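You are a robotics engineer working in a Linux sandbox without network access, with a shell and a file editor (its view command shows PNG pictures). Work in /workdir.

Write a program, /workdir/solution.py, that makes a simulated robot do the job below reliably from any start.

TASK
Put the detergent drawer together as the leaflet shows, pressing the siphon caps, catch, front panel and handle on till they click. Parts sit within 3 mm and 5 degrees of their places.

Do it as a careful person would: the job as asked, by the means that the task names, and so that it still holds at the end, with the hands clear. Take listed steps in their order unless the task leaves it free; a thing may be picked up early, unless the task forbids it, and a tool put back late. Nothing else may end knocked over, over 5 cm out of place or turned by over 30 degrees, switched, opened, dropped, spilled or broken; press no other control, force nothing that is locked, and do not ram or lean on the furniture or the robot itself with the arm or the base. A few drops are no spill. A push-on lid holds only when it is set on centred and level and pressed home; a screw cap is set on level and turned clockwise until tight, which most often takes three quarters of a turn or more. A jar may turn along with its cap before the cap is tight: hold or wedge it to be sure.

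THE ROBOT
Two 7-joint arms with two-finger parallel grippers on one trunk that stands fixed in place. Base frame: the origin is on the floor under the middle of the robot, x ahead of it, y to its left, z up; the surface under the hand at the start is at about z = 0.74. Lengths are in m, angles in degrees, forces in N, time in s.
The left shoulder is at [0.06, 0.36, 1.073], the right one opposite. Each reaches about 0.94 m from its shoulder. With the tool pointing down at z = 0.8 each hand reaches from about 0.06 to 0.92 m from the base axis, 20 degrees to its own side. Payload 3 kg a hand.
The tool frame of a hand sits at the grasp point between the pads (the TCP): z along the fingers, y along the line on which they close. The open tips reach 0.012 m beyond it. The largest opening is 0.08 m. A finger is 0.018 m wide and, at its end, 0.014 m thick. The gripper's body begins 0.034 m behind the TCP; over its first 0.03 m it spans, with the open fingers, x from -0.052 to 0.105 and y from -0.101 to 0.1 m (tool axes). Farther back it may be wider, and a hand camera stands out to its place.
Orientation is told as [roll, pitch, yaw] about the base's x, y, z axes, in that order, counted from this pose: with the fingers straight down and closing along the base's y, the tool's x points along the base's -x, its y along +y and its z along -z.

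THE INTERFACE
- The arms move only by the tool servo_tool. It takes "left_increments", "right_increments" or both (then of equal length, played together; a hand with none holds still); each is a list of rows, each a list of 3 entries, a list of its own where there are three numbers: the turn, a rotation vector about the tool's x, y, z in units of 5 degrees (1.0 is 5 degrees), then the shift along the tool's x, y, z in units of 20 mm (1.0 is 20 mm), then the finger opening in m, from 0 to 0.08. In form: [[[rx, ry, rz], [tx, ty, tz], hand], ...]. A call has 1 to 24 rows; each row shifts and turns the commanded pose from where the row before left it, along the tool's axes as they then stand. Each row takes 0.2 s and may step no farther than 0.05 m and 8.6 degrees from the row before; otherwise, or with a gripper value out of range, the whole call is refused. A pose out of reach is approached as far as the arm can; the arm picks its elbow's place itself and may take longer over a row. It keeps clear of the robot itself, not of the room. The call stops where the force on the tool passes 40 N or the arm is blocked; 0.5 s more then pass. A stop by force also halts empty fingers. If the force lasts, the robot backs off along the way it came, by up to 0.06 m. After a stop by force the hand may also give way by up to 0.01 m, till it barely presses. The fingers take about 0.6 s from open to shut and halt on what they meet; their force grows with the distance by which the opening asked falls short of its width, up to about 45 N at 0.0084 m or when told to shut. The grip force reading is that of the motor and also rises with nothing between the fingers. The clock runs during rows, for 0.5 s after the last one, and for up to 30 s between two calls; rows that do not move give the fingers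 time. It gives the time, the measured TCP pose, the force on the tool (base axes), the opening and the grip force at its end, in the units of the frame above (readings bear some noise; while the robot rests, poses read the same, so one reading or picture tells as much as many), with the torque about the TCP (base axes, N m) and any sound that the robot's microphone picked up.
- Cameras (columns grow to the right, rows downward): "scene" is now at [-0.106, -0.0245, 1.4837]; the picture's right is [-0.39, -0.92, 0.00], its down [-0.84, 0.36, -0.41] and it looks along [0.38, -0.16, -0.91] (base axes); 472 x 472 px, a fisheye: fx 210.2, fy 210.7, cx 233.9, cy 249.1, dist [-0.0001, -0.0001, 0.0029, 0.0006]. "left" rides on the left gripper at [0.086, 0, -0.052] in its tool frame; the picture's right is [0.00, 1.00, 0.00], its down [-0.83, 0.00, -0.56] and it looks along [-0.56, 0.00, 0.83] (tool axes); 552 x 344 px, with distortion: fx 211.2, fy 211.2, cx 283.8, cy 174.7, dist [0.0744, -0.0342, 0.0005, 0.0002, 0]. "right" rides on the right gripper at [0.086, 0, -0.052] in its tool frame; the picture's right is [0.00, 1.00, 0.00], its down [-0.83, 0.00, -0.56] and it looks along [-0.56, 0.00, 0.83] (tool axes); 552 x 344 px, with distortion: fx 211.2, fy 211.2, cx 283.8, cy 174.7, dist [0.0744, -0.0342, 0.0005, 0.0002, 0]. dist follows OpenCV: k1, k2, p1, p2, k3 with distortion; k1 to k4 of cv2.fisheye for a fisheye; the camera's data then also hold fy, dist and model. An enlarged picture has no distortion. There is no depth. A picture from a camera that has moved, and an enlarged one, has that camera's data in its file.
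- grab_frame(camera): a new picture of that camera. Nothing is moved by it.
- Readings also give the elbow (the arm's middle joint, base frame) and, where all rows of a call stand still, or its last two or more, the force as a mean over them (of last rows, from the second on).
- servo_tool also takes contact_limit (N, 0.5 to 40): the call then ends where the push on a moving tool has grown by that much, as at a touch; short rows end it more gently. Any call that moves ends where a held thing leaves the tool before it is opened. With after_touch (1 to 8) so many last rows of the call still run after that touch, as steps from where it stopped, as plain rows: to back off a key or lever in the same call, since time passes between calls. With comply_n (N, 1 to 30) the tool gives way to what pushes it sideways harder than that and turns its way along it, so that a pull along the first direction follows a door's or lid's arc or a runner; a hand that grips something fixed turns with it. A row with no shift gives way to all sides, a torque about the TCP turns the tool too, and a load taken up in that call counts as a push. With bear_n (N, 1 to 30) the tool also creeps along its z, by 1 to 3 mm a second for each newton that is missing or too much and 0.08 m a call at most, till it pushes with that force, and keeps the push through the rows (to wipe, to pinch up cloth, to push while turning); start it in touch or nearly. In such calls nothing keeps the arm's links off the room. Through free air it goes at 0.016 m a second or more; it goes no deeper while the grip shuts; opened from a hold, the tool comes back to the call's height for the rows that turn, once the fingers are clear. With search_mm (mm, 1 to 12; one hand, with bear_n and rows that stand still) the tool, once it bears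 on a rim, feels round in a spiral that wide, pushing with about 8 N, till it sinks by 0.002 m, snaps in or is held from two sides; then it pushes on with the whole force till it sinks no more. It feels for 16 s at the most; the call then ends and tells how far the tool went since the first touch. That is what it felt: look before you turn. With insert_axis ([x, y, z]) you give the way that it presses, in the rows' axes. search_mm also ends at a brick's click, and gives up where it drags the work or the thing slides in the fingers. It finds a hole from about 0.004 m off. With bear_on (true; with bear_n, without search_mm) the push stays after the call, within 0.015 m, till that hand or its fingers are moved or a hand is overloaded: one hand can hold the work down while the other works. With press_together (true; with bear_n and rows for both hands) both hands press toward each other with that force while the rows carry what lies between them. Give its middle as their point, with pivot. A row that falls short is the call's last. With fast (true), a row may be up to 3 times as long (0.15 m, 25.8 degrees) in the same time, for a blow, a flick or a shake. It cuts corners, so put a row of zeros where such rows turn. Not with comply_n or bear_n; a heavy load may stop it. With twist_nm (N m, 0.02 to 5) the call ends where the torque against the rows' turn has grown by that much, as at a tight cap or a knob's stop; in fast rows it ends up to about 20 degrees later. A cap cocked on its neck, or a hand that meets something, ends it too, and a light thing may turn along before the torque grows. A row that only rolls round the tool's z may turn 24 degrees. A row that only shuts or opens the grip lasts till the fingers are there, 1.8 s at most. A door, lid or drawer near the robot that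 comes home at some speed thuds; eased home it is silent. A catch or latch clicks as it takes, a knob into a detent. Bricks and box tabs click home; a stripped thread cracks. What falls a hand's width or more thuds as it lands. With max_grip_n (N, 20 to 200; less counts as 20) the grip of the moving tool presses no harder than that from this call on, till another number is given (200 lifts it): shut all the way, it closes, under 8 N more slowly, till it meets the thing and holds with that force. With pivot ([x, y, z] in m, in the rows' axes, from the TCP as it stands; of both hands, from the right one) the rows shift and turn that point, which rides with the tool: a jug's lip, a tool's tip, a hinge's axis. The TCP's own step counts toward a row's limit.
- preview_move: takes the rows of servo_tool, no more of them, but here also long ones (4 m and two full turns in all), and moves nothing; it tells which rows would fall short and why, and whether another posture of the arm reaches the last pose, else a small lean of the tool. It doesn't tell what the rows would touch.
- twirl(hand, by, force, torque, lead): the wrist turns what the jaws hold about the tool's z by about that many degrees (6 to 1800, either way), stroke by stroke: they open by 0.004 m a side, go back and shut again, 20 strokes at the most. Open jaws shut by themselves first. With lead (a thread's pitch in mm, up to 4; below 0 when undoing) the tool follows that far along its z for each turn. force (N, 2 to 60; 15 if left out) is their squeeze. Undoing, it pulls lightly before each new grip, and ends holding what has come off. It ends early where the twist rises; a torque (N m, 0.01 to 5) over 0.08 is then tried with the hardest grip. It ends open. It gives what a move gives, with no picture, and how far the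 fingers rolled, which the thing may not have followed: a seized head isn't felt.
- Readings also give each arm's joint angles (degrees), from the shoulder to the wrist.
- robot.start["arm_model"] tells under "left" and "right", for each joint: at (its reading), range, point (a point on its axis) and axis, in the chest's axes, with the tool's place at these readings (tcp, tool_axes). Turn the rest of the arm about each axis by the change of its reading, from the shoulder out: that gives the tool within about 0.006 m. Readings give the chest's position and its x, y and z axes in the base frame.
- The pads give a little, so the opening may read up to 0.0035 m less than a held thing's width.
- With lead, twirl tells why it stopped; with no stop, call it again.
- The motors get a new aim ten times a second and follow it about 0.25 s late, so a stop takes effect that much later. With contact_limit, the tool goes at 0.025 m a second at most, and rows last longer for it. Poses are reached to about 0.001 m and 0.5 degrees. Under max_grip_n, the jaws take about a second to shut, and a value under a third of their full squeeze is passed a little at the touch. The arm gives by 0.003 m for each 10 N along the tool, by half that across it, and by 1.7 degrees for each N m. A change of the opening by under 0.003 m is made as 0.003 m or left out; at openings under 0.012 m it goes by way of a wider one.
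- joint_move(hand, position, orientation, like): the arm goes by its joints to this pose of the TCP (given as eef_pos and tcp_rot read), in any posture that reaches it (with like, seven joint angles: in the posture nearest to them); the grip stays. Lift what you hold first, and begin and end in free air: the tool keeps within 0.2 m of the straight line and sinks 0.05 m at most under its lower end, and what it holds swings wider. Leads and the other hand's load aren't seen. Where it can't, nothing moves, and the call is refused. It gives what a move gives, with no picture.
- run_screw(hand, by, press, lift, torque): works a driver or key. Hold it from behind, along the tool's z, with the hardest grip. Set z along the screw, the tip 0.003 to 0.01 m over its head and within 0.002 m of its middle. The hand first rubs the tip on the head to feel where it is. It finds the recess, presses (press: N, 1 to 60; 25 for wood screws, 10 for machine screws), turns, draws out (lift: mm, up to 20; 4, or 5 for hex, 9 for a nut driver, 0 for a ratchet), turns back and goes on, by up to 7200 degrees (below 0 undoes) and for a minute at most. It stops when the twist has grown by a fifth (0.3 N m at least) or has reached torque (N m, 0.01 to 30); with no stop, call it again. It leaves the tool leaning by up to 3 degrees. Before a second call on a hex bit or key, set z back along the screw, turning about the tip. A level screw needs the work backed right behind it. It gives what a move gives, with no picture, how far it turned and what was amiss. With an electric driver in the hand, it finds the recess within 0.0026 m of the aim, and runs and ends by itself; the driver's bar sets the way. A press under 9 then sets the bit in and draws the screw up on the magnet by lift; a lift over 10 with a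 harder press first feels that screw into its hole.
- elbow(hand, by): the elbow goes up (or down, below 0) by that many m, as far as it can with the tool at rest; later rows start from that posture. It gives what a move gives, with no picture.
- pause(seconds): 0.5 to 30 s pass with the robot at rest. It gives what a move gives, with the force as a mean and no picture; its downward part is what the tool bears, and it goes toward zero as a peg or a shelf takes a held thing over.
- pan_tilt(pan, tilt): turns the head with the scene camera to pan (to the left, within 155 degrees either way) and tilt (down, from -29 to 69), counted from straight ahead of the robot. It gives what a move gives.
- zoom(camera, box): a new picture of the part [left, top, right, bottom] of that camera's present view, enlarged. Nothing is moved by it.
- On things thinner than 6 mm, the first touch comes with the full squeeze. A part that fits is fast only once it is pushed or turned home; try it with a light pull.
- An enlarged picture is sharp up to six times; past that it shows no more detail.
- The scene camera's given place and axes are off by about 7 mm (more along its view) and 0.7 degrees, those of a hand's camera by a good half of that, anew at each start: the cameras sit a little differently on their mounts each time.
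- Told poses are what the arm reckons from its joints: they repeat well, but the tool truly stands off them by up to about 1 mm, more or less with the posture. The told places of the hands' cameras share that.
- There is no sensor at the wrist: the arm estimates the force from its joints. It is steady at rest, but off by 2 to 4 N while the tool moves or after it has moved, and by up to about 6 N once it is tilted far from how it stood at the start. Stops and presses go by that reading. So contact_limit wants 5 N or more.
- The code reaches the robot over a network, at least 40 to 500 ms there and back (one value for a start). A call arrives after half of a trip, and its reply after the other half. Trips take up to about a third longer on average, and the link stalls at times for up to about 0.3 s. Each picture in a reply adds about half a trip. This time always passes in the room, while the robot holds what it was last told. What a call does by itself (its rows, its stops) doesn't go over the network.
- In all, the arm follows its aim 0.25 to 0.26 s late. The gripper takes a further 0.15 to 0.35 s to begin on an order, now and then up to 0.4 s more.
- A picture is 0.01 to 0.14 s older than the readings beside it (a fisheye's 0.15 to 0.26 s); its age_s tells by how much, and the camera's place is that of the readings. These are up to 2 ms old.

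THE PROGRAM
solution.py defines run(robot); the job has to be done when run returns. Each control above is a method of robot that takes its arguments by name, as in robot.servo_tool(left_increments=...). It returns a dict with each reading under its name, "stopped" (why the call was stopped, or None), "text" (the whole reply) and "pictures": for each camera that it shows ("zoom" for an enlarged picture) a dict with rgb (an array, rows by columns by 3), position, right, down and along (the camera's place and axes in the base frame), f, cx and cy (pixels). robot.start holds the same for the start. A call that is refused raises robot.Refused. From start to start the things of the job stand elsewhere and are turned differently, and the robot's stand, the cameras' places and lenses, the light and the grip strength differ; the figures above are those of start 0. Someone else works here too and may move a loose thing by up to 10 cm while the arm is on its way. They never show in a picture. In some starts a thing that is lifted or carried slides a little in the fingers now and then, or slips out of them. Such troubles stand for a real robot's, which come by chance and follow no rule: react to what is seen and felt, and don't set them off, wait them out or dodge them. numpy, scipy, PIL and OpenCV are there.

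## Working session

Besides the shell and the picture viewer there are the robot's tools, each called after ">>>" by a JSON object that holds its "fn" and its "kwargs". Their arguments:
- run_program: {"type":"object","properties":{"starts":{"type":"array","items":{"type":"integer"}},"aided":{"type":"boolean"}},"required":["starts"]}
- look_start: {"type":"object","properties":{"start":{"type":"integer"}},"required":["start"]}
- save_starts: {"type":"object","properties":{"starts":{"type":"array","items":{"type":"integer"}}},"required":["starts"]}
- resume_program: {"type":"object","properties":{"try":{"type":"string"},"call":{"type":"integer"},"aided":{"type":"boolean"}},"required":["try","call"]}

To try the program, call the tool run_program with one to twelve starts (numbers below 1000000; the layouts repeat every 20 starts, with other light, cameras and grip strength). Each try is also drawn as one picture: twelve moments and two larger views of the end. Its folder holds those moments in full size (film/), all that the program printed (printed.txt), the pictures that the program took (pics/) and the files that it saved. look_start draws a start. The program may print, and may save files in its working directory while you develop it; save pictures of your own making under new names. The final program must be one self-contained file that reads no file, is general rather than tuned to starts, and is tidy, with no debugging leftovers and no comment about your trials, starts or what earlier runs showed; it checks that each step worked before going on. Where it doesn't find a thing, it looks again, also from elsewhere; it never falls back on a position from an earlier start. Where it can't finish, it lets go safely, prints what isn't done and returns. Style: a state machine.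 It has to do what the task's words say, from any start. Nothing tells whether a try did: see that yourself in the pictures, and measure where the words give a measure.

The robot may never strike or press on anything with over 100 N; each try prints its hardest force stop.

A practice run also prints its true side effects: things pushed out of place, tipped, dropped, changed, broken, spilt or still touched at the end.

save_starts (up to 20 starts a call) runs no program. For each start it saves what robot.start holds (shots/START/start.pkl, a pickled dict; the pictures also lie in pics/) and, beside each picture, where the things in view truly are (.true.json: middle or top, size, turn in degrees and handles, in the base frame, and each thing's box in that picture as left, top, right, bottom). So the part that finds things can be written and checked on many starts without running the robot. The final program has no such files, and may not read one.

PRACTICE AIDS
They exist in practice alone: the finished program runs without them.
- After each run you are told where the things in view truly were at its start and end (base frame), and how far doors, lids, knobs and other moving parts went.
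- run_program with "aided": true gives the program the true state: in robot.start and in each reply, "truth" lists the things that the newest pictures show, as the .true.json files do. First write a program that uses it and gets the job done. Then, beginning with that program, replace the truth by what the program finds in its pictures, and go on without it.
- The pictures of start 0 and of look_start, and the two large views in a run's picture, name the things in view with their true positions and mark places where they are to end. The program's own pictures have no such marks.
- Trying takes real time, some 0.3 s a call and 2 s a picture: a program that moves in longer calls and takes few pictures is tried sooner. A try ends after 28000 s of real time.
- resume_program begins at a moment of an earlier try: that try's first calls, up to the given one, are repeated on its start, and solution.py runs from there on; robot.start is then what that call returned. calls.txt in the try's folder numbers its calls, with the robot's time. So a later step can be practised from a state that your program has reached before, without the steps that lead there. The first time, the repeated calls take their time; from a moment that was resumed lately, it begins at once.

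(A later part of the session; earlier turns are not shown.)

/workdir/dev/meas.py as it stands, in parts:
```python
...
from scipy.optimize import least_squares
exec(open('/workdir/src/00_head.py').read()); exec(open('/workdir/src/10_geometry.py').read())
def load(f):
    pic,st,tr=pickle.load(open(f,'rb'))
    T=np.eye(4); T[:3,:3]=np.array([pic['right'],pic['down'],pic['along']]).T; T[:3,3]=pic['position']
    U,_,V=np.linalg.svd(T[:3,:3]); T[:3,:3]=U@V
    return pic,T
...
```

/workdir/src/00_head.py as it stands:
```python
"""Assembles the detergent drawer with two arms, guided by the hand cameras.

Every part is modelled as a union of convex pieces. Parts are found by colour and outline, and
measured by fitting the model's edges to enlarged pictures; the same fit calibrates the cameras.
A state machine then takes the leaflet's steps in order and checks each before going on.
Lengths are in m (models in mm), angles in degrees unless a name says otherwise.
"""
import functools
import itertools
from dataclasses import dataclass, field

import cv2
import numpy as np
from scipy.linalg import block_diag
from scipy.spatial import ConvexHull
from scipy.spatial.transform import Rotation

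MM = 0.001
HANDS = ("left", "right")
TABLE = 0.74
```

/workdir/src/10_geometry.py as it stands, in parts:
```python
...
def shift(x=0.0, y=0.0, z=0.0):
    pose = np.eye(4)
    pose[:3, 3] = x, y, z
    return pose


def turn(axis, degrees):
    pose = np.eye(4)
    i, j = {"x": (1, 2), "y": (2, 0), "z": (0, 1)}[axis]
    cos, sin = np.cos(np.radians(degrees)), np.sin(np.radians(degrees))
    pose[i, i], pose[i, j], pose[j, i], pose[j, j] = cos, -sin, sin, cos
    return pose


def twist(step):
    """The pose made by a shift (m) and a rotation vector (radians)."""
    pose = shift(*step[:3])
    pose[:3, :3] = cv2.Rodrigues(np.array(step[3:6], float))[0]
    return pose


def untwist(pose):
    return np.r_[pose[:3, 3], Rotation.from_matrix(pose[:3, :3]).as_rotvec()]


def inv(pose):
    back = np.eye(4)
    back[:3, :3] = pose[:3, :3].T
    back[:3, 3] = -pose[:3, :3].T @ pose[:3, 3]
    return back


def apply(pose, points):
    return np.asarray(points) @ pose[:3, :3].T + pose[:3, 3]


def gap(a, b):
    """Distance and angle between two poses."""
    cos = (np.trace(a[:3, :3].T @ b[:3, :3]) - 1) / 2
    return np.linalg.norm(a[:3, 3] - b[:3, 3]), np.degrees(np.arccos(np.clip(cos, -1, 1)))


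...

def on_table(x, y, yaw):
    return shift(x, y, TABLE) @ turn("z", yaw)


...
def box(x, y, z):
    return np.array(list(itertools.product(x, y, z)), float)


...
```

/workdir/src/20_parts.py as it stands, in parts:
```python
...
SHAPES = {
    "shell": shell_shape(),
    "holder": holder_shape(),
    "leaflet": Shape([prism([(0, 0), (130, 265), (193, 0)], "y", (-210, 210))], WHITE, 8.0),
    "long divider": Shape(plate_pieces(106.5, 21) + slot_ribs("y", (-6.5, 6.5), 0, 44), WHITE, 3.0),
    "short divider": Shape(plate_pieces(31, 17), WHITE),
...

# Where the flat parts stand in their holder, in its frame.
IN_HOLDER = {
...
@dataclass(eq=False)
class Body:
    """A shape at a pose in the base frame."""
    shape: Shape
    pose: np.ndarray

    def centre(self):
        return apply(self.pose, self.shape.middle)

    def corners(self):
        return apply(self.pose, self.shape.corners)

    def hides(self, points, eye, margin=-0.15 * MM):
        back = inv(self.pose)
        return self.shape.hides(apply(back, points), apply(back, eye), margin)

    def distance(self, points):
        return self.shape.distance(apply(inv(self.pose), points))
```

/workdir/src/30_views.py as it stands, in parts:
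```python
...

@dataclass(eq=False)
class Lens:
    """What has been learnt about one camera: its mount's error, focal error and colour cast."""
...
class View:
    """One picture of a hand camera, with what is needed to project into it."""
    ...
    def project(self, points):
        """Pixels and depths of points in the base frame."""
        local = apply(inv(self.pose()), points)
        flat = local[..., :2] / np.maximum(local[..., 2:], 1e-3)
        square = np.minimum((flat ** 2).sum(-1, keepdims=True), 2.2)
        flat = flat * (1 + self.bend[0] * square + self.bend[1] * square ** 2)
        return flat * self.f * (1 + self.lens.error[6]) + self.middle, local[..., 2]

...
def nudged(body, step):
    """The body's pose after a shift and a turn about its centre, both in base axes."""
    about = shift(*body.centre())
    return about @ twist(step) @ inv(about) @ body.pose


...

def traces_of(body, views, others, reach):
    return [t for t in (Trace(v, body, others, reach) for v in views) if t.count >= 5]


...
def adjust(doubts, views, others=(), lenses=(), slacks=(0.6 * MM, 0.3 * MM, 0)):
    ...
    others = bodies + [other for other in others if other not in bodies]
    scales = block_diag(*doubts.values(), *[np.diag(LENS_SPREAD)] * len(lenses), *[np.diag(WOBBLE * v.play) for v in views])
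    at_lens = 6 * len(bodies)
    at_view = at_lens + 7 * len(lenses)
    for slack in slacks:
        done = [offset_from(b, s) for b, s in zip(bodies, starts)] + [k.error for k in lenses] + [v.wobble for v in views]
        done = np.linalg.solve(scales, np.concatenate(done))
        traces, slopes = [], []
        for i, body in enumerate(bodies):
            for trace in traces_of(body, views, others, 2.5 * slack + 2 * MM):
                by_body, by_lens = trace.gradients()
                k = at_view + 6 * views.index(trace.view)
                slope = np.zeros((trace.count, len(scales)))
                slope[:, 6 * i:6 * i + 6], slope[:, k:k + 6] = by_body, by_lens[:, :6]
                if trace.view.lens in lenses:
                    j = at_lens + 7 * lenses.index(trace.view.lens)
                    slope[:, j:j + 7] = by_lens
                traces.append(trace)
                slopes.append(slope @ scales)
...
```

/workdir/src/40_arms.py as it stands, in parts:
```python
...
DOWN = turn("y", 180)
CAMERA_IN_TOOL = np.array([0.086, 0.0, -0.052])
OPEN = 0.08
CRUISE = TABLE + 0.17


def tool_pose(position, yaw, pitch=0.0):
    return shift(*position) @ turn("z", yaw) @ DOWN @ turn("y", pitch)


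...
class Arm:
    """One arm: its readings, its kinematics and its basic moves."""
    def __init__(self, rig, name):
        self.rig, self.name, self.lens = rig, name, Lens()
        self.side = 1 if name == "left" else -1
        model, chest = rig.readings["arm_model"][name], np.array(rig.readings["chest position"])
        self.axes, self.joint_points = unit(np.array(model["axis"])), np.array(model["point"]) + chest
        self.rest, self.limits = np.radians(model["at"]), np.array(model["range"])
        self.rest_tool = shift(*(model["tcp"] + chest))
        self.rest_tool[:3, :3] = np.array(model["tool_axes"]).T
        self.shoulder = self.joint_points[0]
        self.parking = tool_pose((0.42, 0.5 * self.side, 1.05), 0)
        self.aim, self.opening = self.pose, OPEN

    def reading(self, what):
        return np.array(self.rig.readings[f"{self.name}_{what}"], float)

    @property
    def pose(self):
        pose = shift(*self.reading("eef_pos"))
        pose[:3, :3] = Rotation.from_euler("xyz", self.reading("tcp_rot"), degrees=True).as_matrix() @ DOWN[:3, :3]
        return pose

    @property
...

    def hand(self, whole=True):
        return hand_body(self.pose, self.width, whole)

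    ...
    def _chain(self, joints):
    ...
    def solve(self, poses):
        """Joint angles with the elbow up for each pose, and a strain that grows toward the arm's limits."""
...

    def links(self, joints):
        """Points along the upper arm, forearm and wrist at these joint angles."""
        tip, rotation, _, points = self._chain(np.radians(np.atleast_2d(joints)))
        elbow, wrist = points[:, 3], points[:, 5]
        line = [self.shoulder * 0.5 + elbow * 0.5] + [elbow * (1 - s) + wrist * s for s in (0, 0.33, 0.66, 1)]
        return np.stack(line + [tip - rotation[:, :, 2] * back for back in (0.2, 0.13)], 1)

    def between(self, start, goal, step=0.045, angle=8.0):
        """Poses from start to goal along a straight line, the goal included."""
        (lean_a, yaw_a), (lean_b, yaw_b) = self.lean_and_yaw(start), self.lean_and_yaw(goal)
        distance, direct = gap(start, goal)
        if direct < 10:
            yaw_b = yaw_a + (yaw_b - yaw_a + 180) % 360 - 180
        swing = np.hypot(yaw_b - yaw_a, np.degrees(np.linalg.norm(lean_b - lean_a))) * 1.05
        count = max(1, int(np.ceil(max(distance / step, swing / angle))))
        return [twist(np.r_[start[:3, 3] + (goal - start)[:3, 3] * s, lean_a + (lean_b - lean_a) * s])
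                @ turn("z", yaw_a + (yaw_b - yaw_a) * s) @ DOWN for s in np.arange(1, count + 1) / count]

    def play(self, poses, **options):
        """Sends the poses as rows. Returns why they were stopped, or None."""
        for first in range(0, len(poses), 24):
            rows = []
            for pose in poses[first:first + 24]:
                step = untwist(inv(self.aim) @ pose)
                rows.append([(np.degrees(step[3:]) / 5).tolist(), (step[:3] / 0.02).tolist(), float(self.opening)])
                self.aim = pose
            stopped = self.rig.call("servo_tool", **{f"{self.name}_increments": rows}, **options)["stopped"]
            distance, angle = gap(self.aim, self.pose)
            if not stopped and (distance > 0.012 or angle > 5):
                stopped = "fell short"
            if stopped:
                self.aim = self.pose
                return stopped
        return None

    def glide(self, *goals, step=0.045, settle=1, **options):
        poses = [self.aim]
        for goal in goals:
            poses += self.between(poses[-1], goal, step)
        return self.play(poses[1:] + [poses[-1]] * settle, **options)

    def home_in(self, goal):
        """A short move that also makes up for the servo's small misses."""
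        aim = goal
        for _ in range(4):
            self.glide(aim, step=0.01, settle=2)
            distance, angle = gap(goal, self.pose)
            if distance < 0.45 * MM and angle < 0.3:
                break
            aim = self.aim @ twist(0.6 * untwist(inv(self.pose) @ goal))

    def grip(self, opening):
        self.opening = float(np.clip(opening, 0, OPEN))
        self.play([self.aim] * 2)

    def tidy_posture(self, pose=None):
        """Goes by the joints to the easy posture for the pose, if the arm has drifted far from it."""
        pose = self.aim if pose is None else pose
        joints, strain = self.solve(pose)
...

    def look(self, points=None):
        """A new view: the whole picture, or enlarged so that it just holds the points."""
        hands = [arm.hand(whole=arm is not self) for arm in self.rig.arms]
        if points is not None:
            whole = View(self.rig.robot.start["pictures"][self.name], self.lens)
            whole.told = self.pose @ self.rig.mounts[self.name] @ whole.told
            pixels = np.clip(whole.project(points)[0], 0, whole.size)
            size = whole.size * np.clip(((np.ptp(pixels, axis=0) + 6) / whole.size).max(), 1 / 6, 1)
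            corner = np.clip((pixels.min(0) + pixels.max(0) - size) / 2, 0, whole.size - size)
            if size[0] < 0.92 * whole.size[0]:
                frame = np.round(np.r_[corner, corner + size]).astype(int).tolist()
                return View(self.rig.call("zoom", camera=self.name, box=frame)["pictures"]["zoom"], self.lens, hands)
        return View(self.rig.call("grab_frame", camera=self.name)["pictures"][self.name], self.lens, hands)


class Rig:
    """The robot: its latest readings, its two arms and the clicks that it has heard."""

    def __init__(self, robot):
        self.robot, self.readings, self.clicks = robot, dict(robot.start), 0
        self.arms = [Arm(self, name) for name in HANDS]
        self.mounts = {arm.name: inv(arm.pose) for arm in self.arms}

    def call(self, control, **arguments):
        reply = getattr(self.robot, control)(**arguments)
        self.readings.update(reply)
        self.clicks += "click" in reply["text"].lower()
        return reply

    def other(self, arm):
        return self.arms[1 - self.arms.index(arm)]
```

View /tmp/a.png

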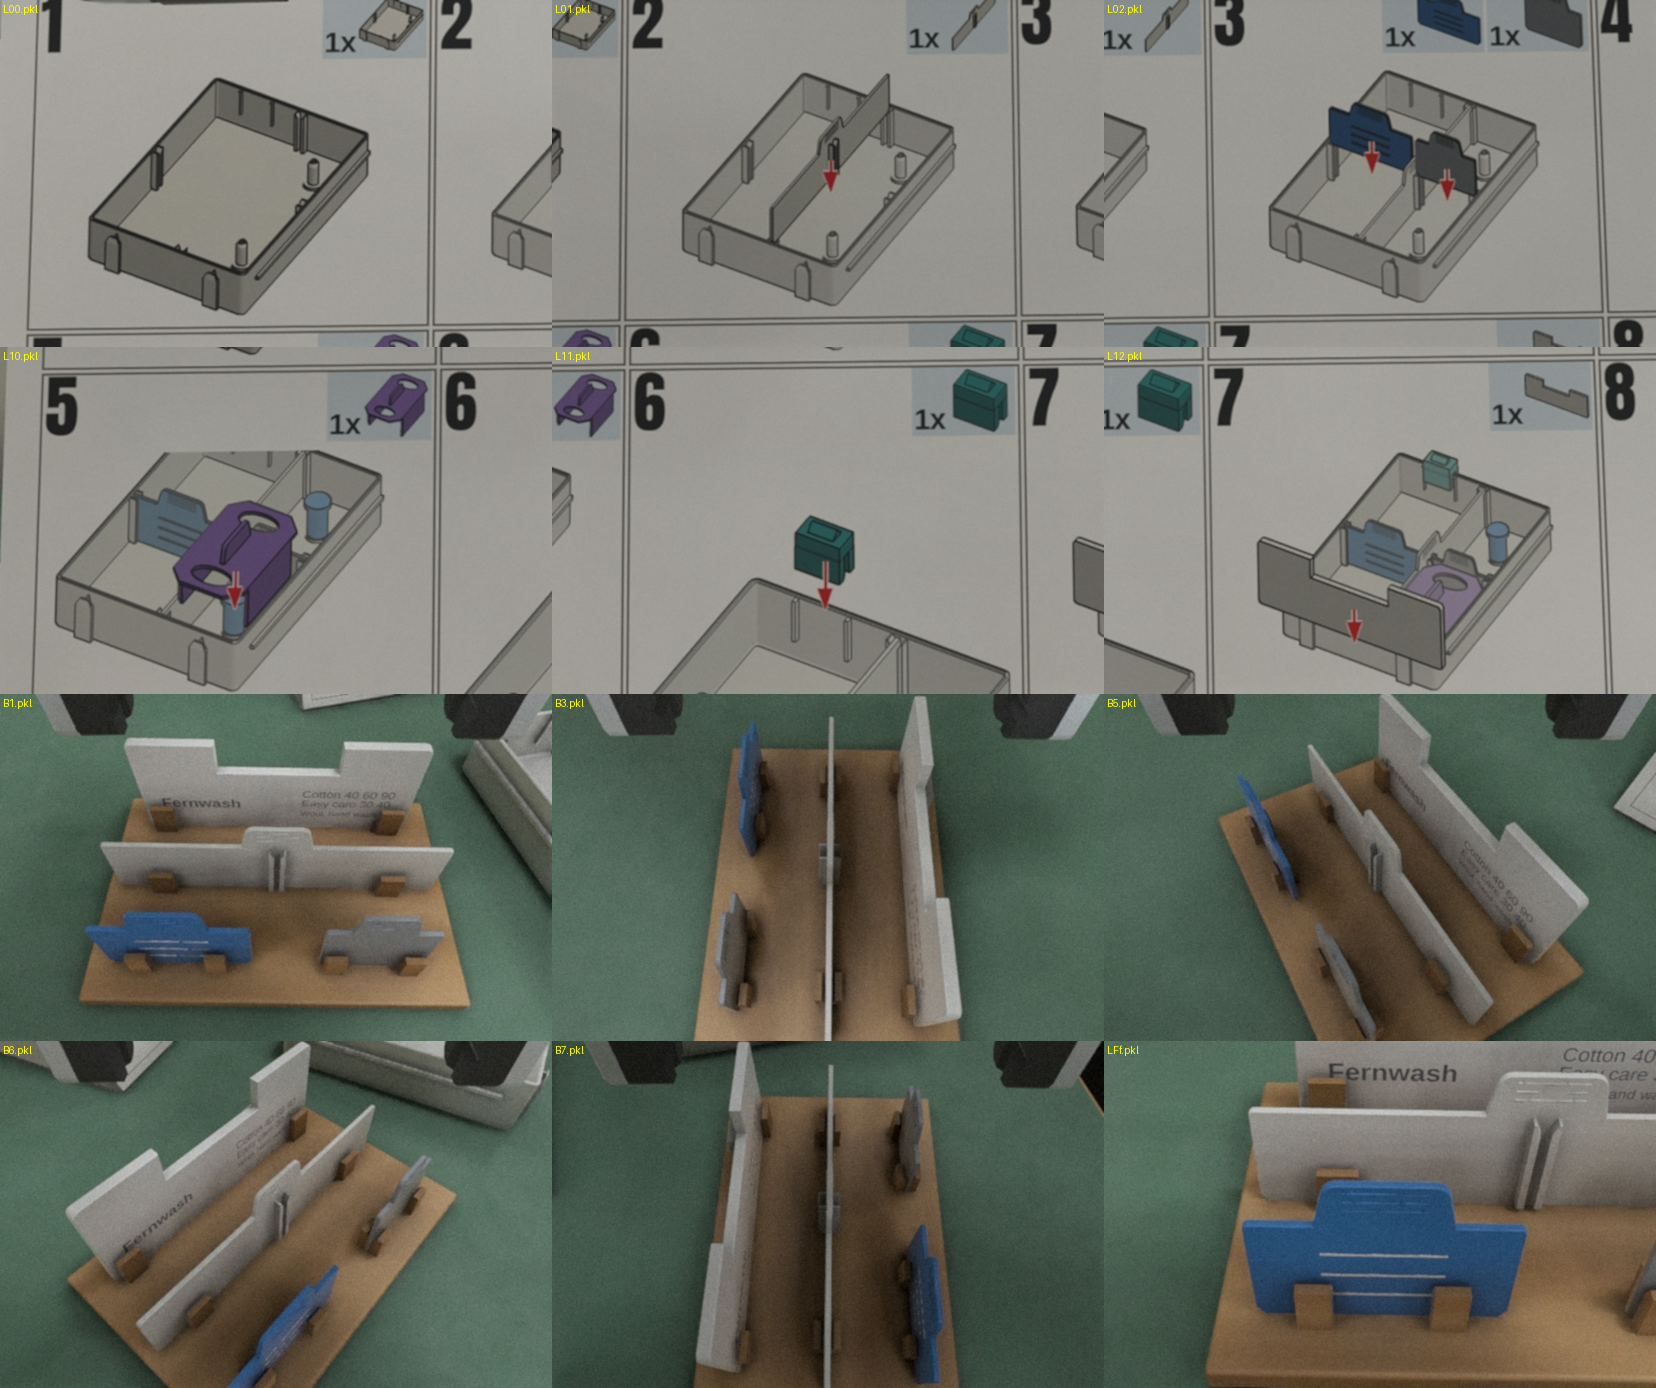

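```bash
cd /workdir && python3 - <<'E'
import re
p='src/20_parts.py'; s=open(p).read()
a=s.index('@dataclass(eq=False)\nclass Body'); b=s.index('    def centre(self)')
s=s[:a]+'''class Body:
    """A shape at a pose. It may ride on a carrier (a body or an arm), whose moves it then follows."""

    def __init__(self, shape, local, carrier=None):
        self.shape, self.local, self.carrier = shape, local, carrier

    @property
    def pose(self):
        return self.local if self.carrier is None else self.carrier.pose @ self.local

    @pose.setter
    def pose(self, pose):
        self.local = pose if self.carrier is None else inv(self.carrier.pose) @ pose

    def ride(self, carrier):
        pose, self.carrier = self.pose, carrier
        self.pose = pose

'''+s[b:]
a=s.index('# Where the flat parts stand'); b=s.index('class Body')
s=s[:a].rstrip('\n')+'\n\n\n'+s[b:]
open(p,'w').write(s)

p='src/30_views.py'; s=open(p).read()
s=s.replace('''        for i, body in enumerate(bodies):
            body.pose = nudged(body, step[6 * i:6 * i + 6])
''','''        for body, pose in [(body, nudged(body, step[6 * i:6 * i + 6])) for i, body in enumerate(bodies)]:
            body.pose = pose
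''')
s=s.replace('''def traces_of(''','''def slide_in(tool, body, slip, swing):
    """How far a body may be off in the fingers: it slips (mm) and swings (degrees) between the pads."""
    axes, lever = tool[:3, :3], body.centre() - tool[:3, 3]
    turns = axes * np.radians([0.7, swing, 0.7])
    return np.block([[axes * np.array([slip, 0.6, slip]) * MM, np.cross(turns.T, lever).T], [np.zeros((3, 3)), turns]])


def traces_of(''')
open(p,'w').write(s)

p='src/10_geometry.py'; s=open(p).read()
s=s.replace('''def on_table(''','''def raised(pose, by):
    return shift(z=by) @ pose


def lean_of(pose):
    """The angle between a pose's z axis and the vertical, whichever way it points."""
    return np.degrees(np.arccos(min(1.0, abs(pose[2, 2]))))


def on_table(''')
open(p,'w').write(s)
E
cat > src/25_kinds.py <<'E'


@dataclass(eq=False)
class Kind:
    """What is known of one kind of part. Lengths are in mm."""
    shape: Shape
    grips: list                 # (middle of the pads, yaw of the fingers, width); the first is the one for seating
    turns: tuple = (0, 180)     # yaws that leave it looking the same
    rests: list = ()            # the attitudes it rests in on the table, each with the yaws to try
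    stand: np.ndarray = None    # its place in the holder
    entry: float = 0.0          # how far above its seat it first meets the drawer
    bite: float = 0.0           # for a part that clicks: below this height it is in its guides
    early: float = 0.0          # how far above its seat the fingers have to let go
    crown: tuple = ()           # where fingertips can press it home


def rests(*attitudes):
    return [(turn(axis, degrees), np.arange(0, span, 15)) for axis, degrees, span in attitudes]


def plate_kind(name, stand, entry):
    return Kind(SHAPES[name], [((0, 0, 56.5), 0, 3)], stand=stand, entry=entry, crown=(0, 0, 62))


SHELL = Kind(SHAPES["shell"], turns=(0,),
             grips=[((x, y, 45), 90, 3) for x in (-78.5, 78.5) for y in (-80, -35, 35, 80)]
             + [((x, y, 45), 0, 3) for x, y in ((-22, -108.5), (-6, 108.5), (50, 108.5))])
KINDS = {
    "long divider": plate_kind("long divider", shift(0, 0, 0.01), 46),
    "flap": plate_kind("flap", shift(-0.058, -0.055, 0.01), 62),
    "short divider": plate_kind("short divider", shift(0.0575, -0.055, 0.01), 62),
    "cap": Kind(SHAPES["cap"], [((0, 0, 29.5), 90, 21)], tuple(range(0, 360, 30)),
                rests(("x", 0, 1), ("x", 85, 360), ("x", 180, 1)), entry=24, bite=17, crown=(0, 0, 33)),
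    "insert": Kind(SHAPES["insert"], [((0, 0, 54.5), 90, 4)], rests=rests(("x", 0, 180), ("y", 88.5, 360)),
                   entry=46, crown=(0, 0, 60)),
    "catch": Kind(SHAPES["catch"], [((0, 0, 23.5), 0, 16), ((0, 0, 22), 90, 28)],
                  rests=rests(("x", 0, 180), ("x", 90, 360), ("y", 90, 360)), entry=17, bite=12, crown=(0, 0, 31)),
    "panel": Kind(SHAPES["panel"], [((0, 0, 49.5), 0, 7)], (0,), stand=shift(0, 0.055, 0.01),
                  entry=48, bite=34, early=11, crown=(0, 0, 53)),
    "handle": Kind(SHAPES["handle"], [((0, 0, 21.5), 0, 29)], (0,), rests(("x", 0, 360), ("x", -90, 360), ("x", 180, 360)),
                   entry=28, bite=20, crown=(0, 8, 28)),
}

# The leaflet's steps, each with the part's seat in the frame of the shell, whose front is toward -y.
LEAFLET = [
    ("long divider", shift(0.012, 0, 0.004) @ turn("z", 90)),
    ("flap", shift(-0.03325, 0, 0.004)),
    ("short divider", shift(0.04525, 0, 0.004)),
    ("cap", shift(0.045, 0.07, 0.007)),
    ("cap", shift(0.045, -0.055, 0.007)),
    ("insert", shift(0.04525, -0.05425, 0.004)),
    ("catch", shift(-0.035, 0.1085, 0.033)),
    ("panel", shift(0, -0.12125, 0.002)),
    ("handle", shift(0, -0.12925, 0.05)),
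]
E
python3 - <<'E'
p='/workdir/src/40_arms.py'; s=open(p).read()
s=s.replace('''OPEN = 0.08
CRUISE = TABLE + 0.17
''','''OPEN = 0.08
PAD, TIP = 3.5 * MM, 12.3 * MM      # how far the pads' middle and the fingertips lie beyond the TCP
HAND_BALLS = np.array([(0, 0, -210, 75), (0, 0, -130, 60), (0, 60, -70, 55), (0, -60, -70, 55),
                       (90, 0, -65, 40), (0, 0, 0, 60)]) * MM
''')
a=s.index("        self.parking = tool_pose"); b=s.index("    def hand(self")
s=s[:a]+'''        self.parking = tool_pose((0.42, 0.5 * self.side, 1.05), 0)
        self.read()
        self.aim, self.opening, self.load = self.pose, OPEN, None

    def read(self):
        def reading(what):
            return np.array(self.rig.readings[f"{self.name}_{what}"], float)
        self.pose = shift(*reading("eef_pos"))
        self.pose[:3, :3] = Rotation.from_euler("xyz", reading("tcp_rot"), degrees=True).as_matrix() @ DOWN[:3, :3]
        self.width, self.joints = float(reading("grip_width")), reading("joint angles")

'''+s[b:]
a=s.index("    def links(self"); b=s.index("    def between(self")
s=s[:a]+'''    def balls(self, joints):
        """Centres and radii of balls that enclose the forearm, the hand and its load at these joint angles."""
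        tip, rotation, _, points = self._chain(np.radians(np.atleast_2d(joints)))
        forearm = np.stack([points[:, 3] * (1 - s) + points[:, 5] * s for s in (0, 0.33, 0.66, 1)], 1)
        hand = HAND_BALLS
        if self.load:
            shape = self.load.shape
            hand = np.vstack([hand, np.c_[apply(self.load.local, box(*zip(shape.low, shape.high))), np.full(8, 0.015)]])
        centres = np.concatenate([forearm, tip[:, None] + hand[:, :3] @ rotation.transpose(0, 2, 1)], 1)
        return centres, np.r_[np.full(4, 0.075), hand[:, 3]]

    def apart(self, joints):
        """How far this arm stays from the other one at each of these postures."""
        other = self.rig.other(self)
        (mine, radii), (theirs, other_radii) = self.balls(joints), other.balls(other.joints)
        return (np.linalg.norm(mine[:, :, None] - theirs[0], axis=-1) - radii[:, None] - other_radii).min((1, 2))

'''+s[b:]
a=s.index("    def play(self"); b=s.index("    def look(self")
s=s[:a]+'''    def play(self, poses, **options):
        """Sends the poses as rows. Returns why they were stopped, or None."""
        for first in range(0, len(poses), 24):
            path = [self.aim] + poses[first:first + 24]
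            steps = [untwist(inv(a) @ b) for a, b in itertools.pairwise(path)]
            rows = [[(np.degrees(s[3:]) / 5).tolist(), (s[:3] / 0.02).tolist(), self.opening] for s in steps]
            stopped = self.rig.call("servo_tool", **{f"{self.name}_increments": rows}, **options)["stopped"]
            self.aim = path[-1]
            if stopped:
                passed = [a @ twist(step * s) for a, step in zip(path, steps) for s in np.linspace(0, 1, 12)]
                self.aim = min(passed, key=lambda pose: np.dot(gap(pose, self.pose), (1, MM)))
            distance, angle = gap(self.aim, self.pose)
            if distance > 0.012 or angle > 5:
                self.aim, stopped = self.pose, stopped or "fell short"
            if stopped:
                return stopped
        return None

    def glide(self, goal, step=0.045, **options):
        return self.play(self.between(self.aim, goal, step), **options)

    def home_in(self, goal):
        """A short move through free air that also makes up for a drift between the aim and the tool."""
        for _ in range(3):
            if stopped := self.glide(goal, 0.02):
                return stopped
            distance, angle = gap(goal, self.pose)
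            near = distance < 0.9 * MM and angle < 0.45
            self.aim = self.aim @ twist(untwist(inv(self.aim) @ self.pose) * (0.25 if near else 0.8))
            if near:
                break
        return None

    def lower(self, goal, limit, step=2.5 * MM):
        """A slow move that ends at a touch. Returns how far above the goal the tool then stands."""
        self.glide(goal, step, contact_limit=limit)
        return self.pose[2, 3] - goal[2, 3]

    def grip(self, opening):
        self.opening = float(np.clip(opening, 0, OPEN))
        self.play([self.aim] * 2)

    def tidy_posture(self):
        """Goes by the joints to the easy posture for the present pose, if the arm has drifted far from it."""
        joints, strain = self.solve(self.aim)
        if np.isfinite(strain[0]) and np.abs(joints[0] - self.joints).max() > 45:
            angles = Rotation.from_matrix(self.aim[:3, :3] @ DOWN[:3, :3]).as_euler("xyz", degrees=True)
            with contextlib.suppress(self.rig.robot.Refused):
                self.rig.call("joint_move", hand=self.name, position=self.aim[:3, 3].tolist(),
                              orientation=angles.tolist(), like=joints[0].tolist())
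                self.aim = self.pose

'''+s[b:]
a=s.index("    def look(self")
s=s[:a]+'''    def look(self, points=None):
        """A new view: the whole picture, or enlarged so that it just holds the points."""
        hands = [arm.hand(whole=arm is not self) for arm in self.rig.arms]
        if points is not None and self.sight:
            whole, pose = self.sight
            pixels = np.clip(whole.project(apply(pose @ inv(self.pose), points))[0], 0, whole.size)
            size = whole.size * np.clip(((np.ptp(pixels, axis=0) + 6) / whole.size).max(), 1 / 6, 1)
            corner = np.clip((pixels.min(0) + pixels.max(0) - size) / 2, 0, whole.size - size)
            if size[0] < 0.92 * whole.size[0]:
                frame = np.round(np.r_[corner, corner + size]).astype(int).tolist()
                return View(self.rig.call("zoom", camera=self.name, box=frame)["pictures"]["zoom"], self.lens, hands)
        view = View(self.rig.call("grab_frame", camera=self.name)["pictures"][self.name], self.lens, hands)
        self.sight = view, self.pose
        return view


class Rig:
    """The robot: its latest readings, its two arms and the clicks that it has heard."""

    def __init__(self, robot):
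        self.robot, self.readings, self.clicks = robot, dict(robot.start), 0
        self.arms = [Arm(self, name) for name in HANDS]

    def call(self, control, **arguments):
        reply = getattr(self.robot, control)(**arguments)
        self.readings.update(reply)
        for arm in self.arms:
            arm.read()
        self.clicks += bool(re.search(r"heard:.*(snap|click)", reply["text"]))
        return reply

    def other(self, arm):
        return self.arms[1 - self.arms.index(arm)]
'''
s=s.replace("self.aim, self.opening, self.load = self.pose, OPEN, None","self.aim, self.opening, self.load, self.sight = self.pose, OPEN, None, None")
open(p,'w').write(s)
p='/workdir/src/00_head.py'; s=open(p).read()
s=s.replace("import functools\nimport itertools\n","import collections\nimport contextlib\nimport functools\nimport itertools\nimport re\n")
open(p,'w').write(s)
E
grep -n -A14 '== cap' runs/00[78]_start1/printed.txt | cut -c1-230 | sed -n 1,16p
```

```text
runs/007_start1/printed.txt:37:== cap 0.0906144993747851 [541.7 -309.2 772.9 | 180.00 0.01 132.90] [618.3 -94.3 778.0 | 179.92 0.03 -151.75]
runs/007_start1/printed.txt-38-at pick right t 106.9 off [-0.1 -0.1 -0.2 | 0.10 0.11 0.10] F [-0.3 -0.3 -0.3] T [-0.08 -0.04  0.18] w 0.0345 0.0 None ["right joints allow a turn about the tool's z of: [110.0, -310.0]"]
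runs/007_start1/printed.txt-39-gripped right t 108.3 off [-0.1 -0.1 -0.2 | 0.10 0.11 0.00] F [-0.5 -0.3 -0.2] T [-0.09 -0.04  0.18] w 0.0196 28.9 None ["right joints allow a turn about the tool's z of: [110.0, -310.0]"]
runs/007_start1/printed.txt-40-lifted right t 110.1 off [0.2 0.4 0.3 | 0.10 0.11 0.10] F [-0.1  0.6 -0.6] T [-0.1   0.05  0.03] w 0.0196 28.8 None ["right joints allow a turn about the tool's z of: [110.0, -300.0]"]
runs/007_start1/printed.txt-41-hover right t 117.8 off [0.0 -0.2 -0.3 | 0.08 -0.07 -0.15] F [-0.7 -0.1  0. ] T [ 0.   -0.01  0.02] w 0.0195 28.8 None ["right joints allow a turn about the tool's z of: [150.0, -240.0]"]
runs/007_start1/printed.txt-42-down0 right t 120.6 off [-0.6 0.1 -3.4 | 0.08 -0.07 -0.15] F [-0.4 -0.4  0.8] T [-0.06 -0.05  0.13] w 0.0195 28.6 stopped in row 10 (right hand): the force on the tool changed by as much as was asked
runs/007_start1/printed.txt-43-down1 right t 121.7 off [-0.8 -0.4 -3.1 | 0.08 -0.27 0.25] F [-3.  0. 13.] T [-0.16  0.01  0.13] w 0.0195 29.1 None ["right joints allow a turn about the tool's z of: [150.0, -240.0]"]
runs/007_start1/printed.txt-44-press right t 124.0 off [-2.7 -1.2 -2.1 | 0.18 -0.77 0.25] F [-1.4 -0.3  5.1] T [-0.18 -0.06  0.18] w 0.0195 29.4 stopped in row 8 (right hand): the force on the tool changed by as much as was asked;
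runs/007_start1/printed.txt-45-opened right t 125.8 off [-2.9 -1.3 -3.7 | 0.18 -0.87 0.15] F [-1.1  0.4  3.6] T [-0.17 -0.12  0.1 ] w 0.0302 0.0 None ["right joints allow a turn about the tool's z of: [150.0, -240.0]"]
runs/007_start1/printed.txt-46-off right t 127.5 off [-2.8 -0.4 -51.3 | 0.18 -0.77 0.15] F [0.4 0.6 0.3] T [-0.15  0.03 -0.09] w 0.0335 0.1 None ["right joints allow a turn about the tool's z of: [150.0, -240.0]"]
runs/007_start1/printed.txt-47-   truth drawer shell [-1.1 -1.8] [0.74, 0.79] 0 0
runs/007_start1/printed.txt-48-   truth long divider [10.8  1.6] [0.744, 0.806] 0 0
runs/007_start1/printed.txt-49-   truth short divider [44.8  1.7] [0.744, 0.806] 180 0
runs/007_start1/printed.txt-50-   truth liquid flap [-34.2   2.2] [0.744, 0.806] 179 0
runs/007_start1/printed.txt-51-   truth siphon cap [44.7 71.7] [0.747, 0.78] 89 0
runs/007_start1/printed.txt:52:== cap 0.27971087698024155 [477.0 -235.0 773.0 | 180.00 0.00 180.00] [493.4 -90.5 778.0 | 179.92 -0.01 178.25]
```

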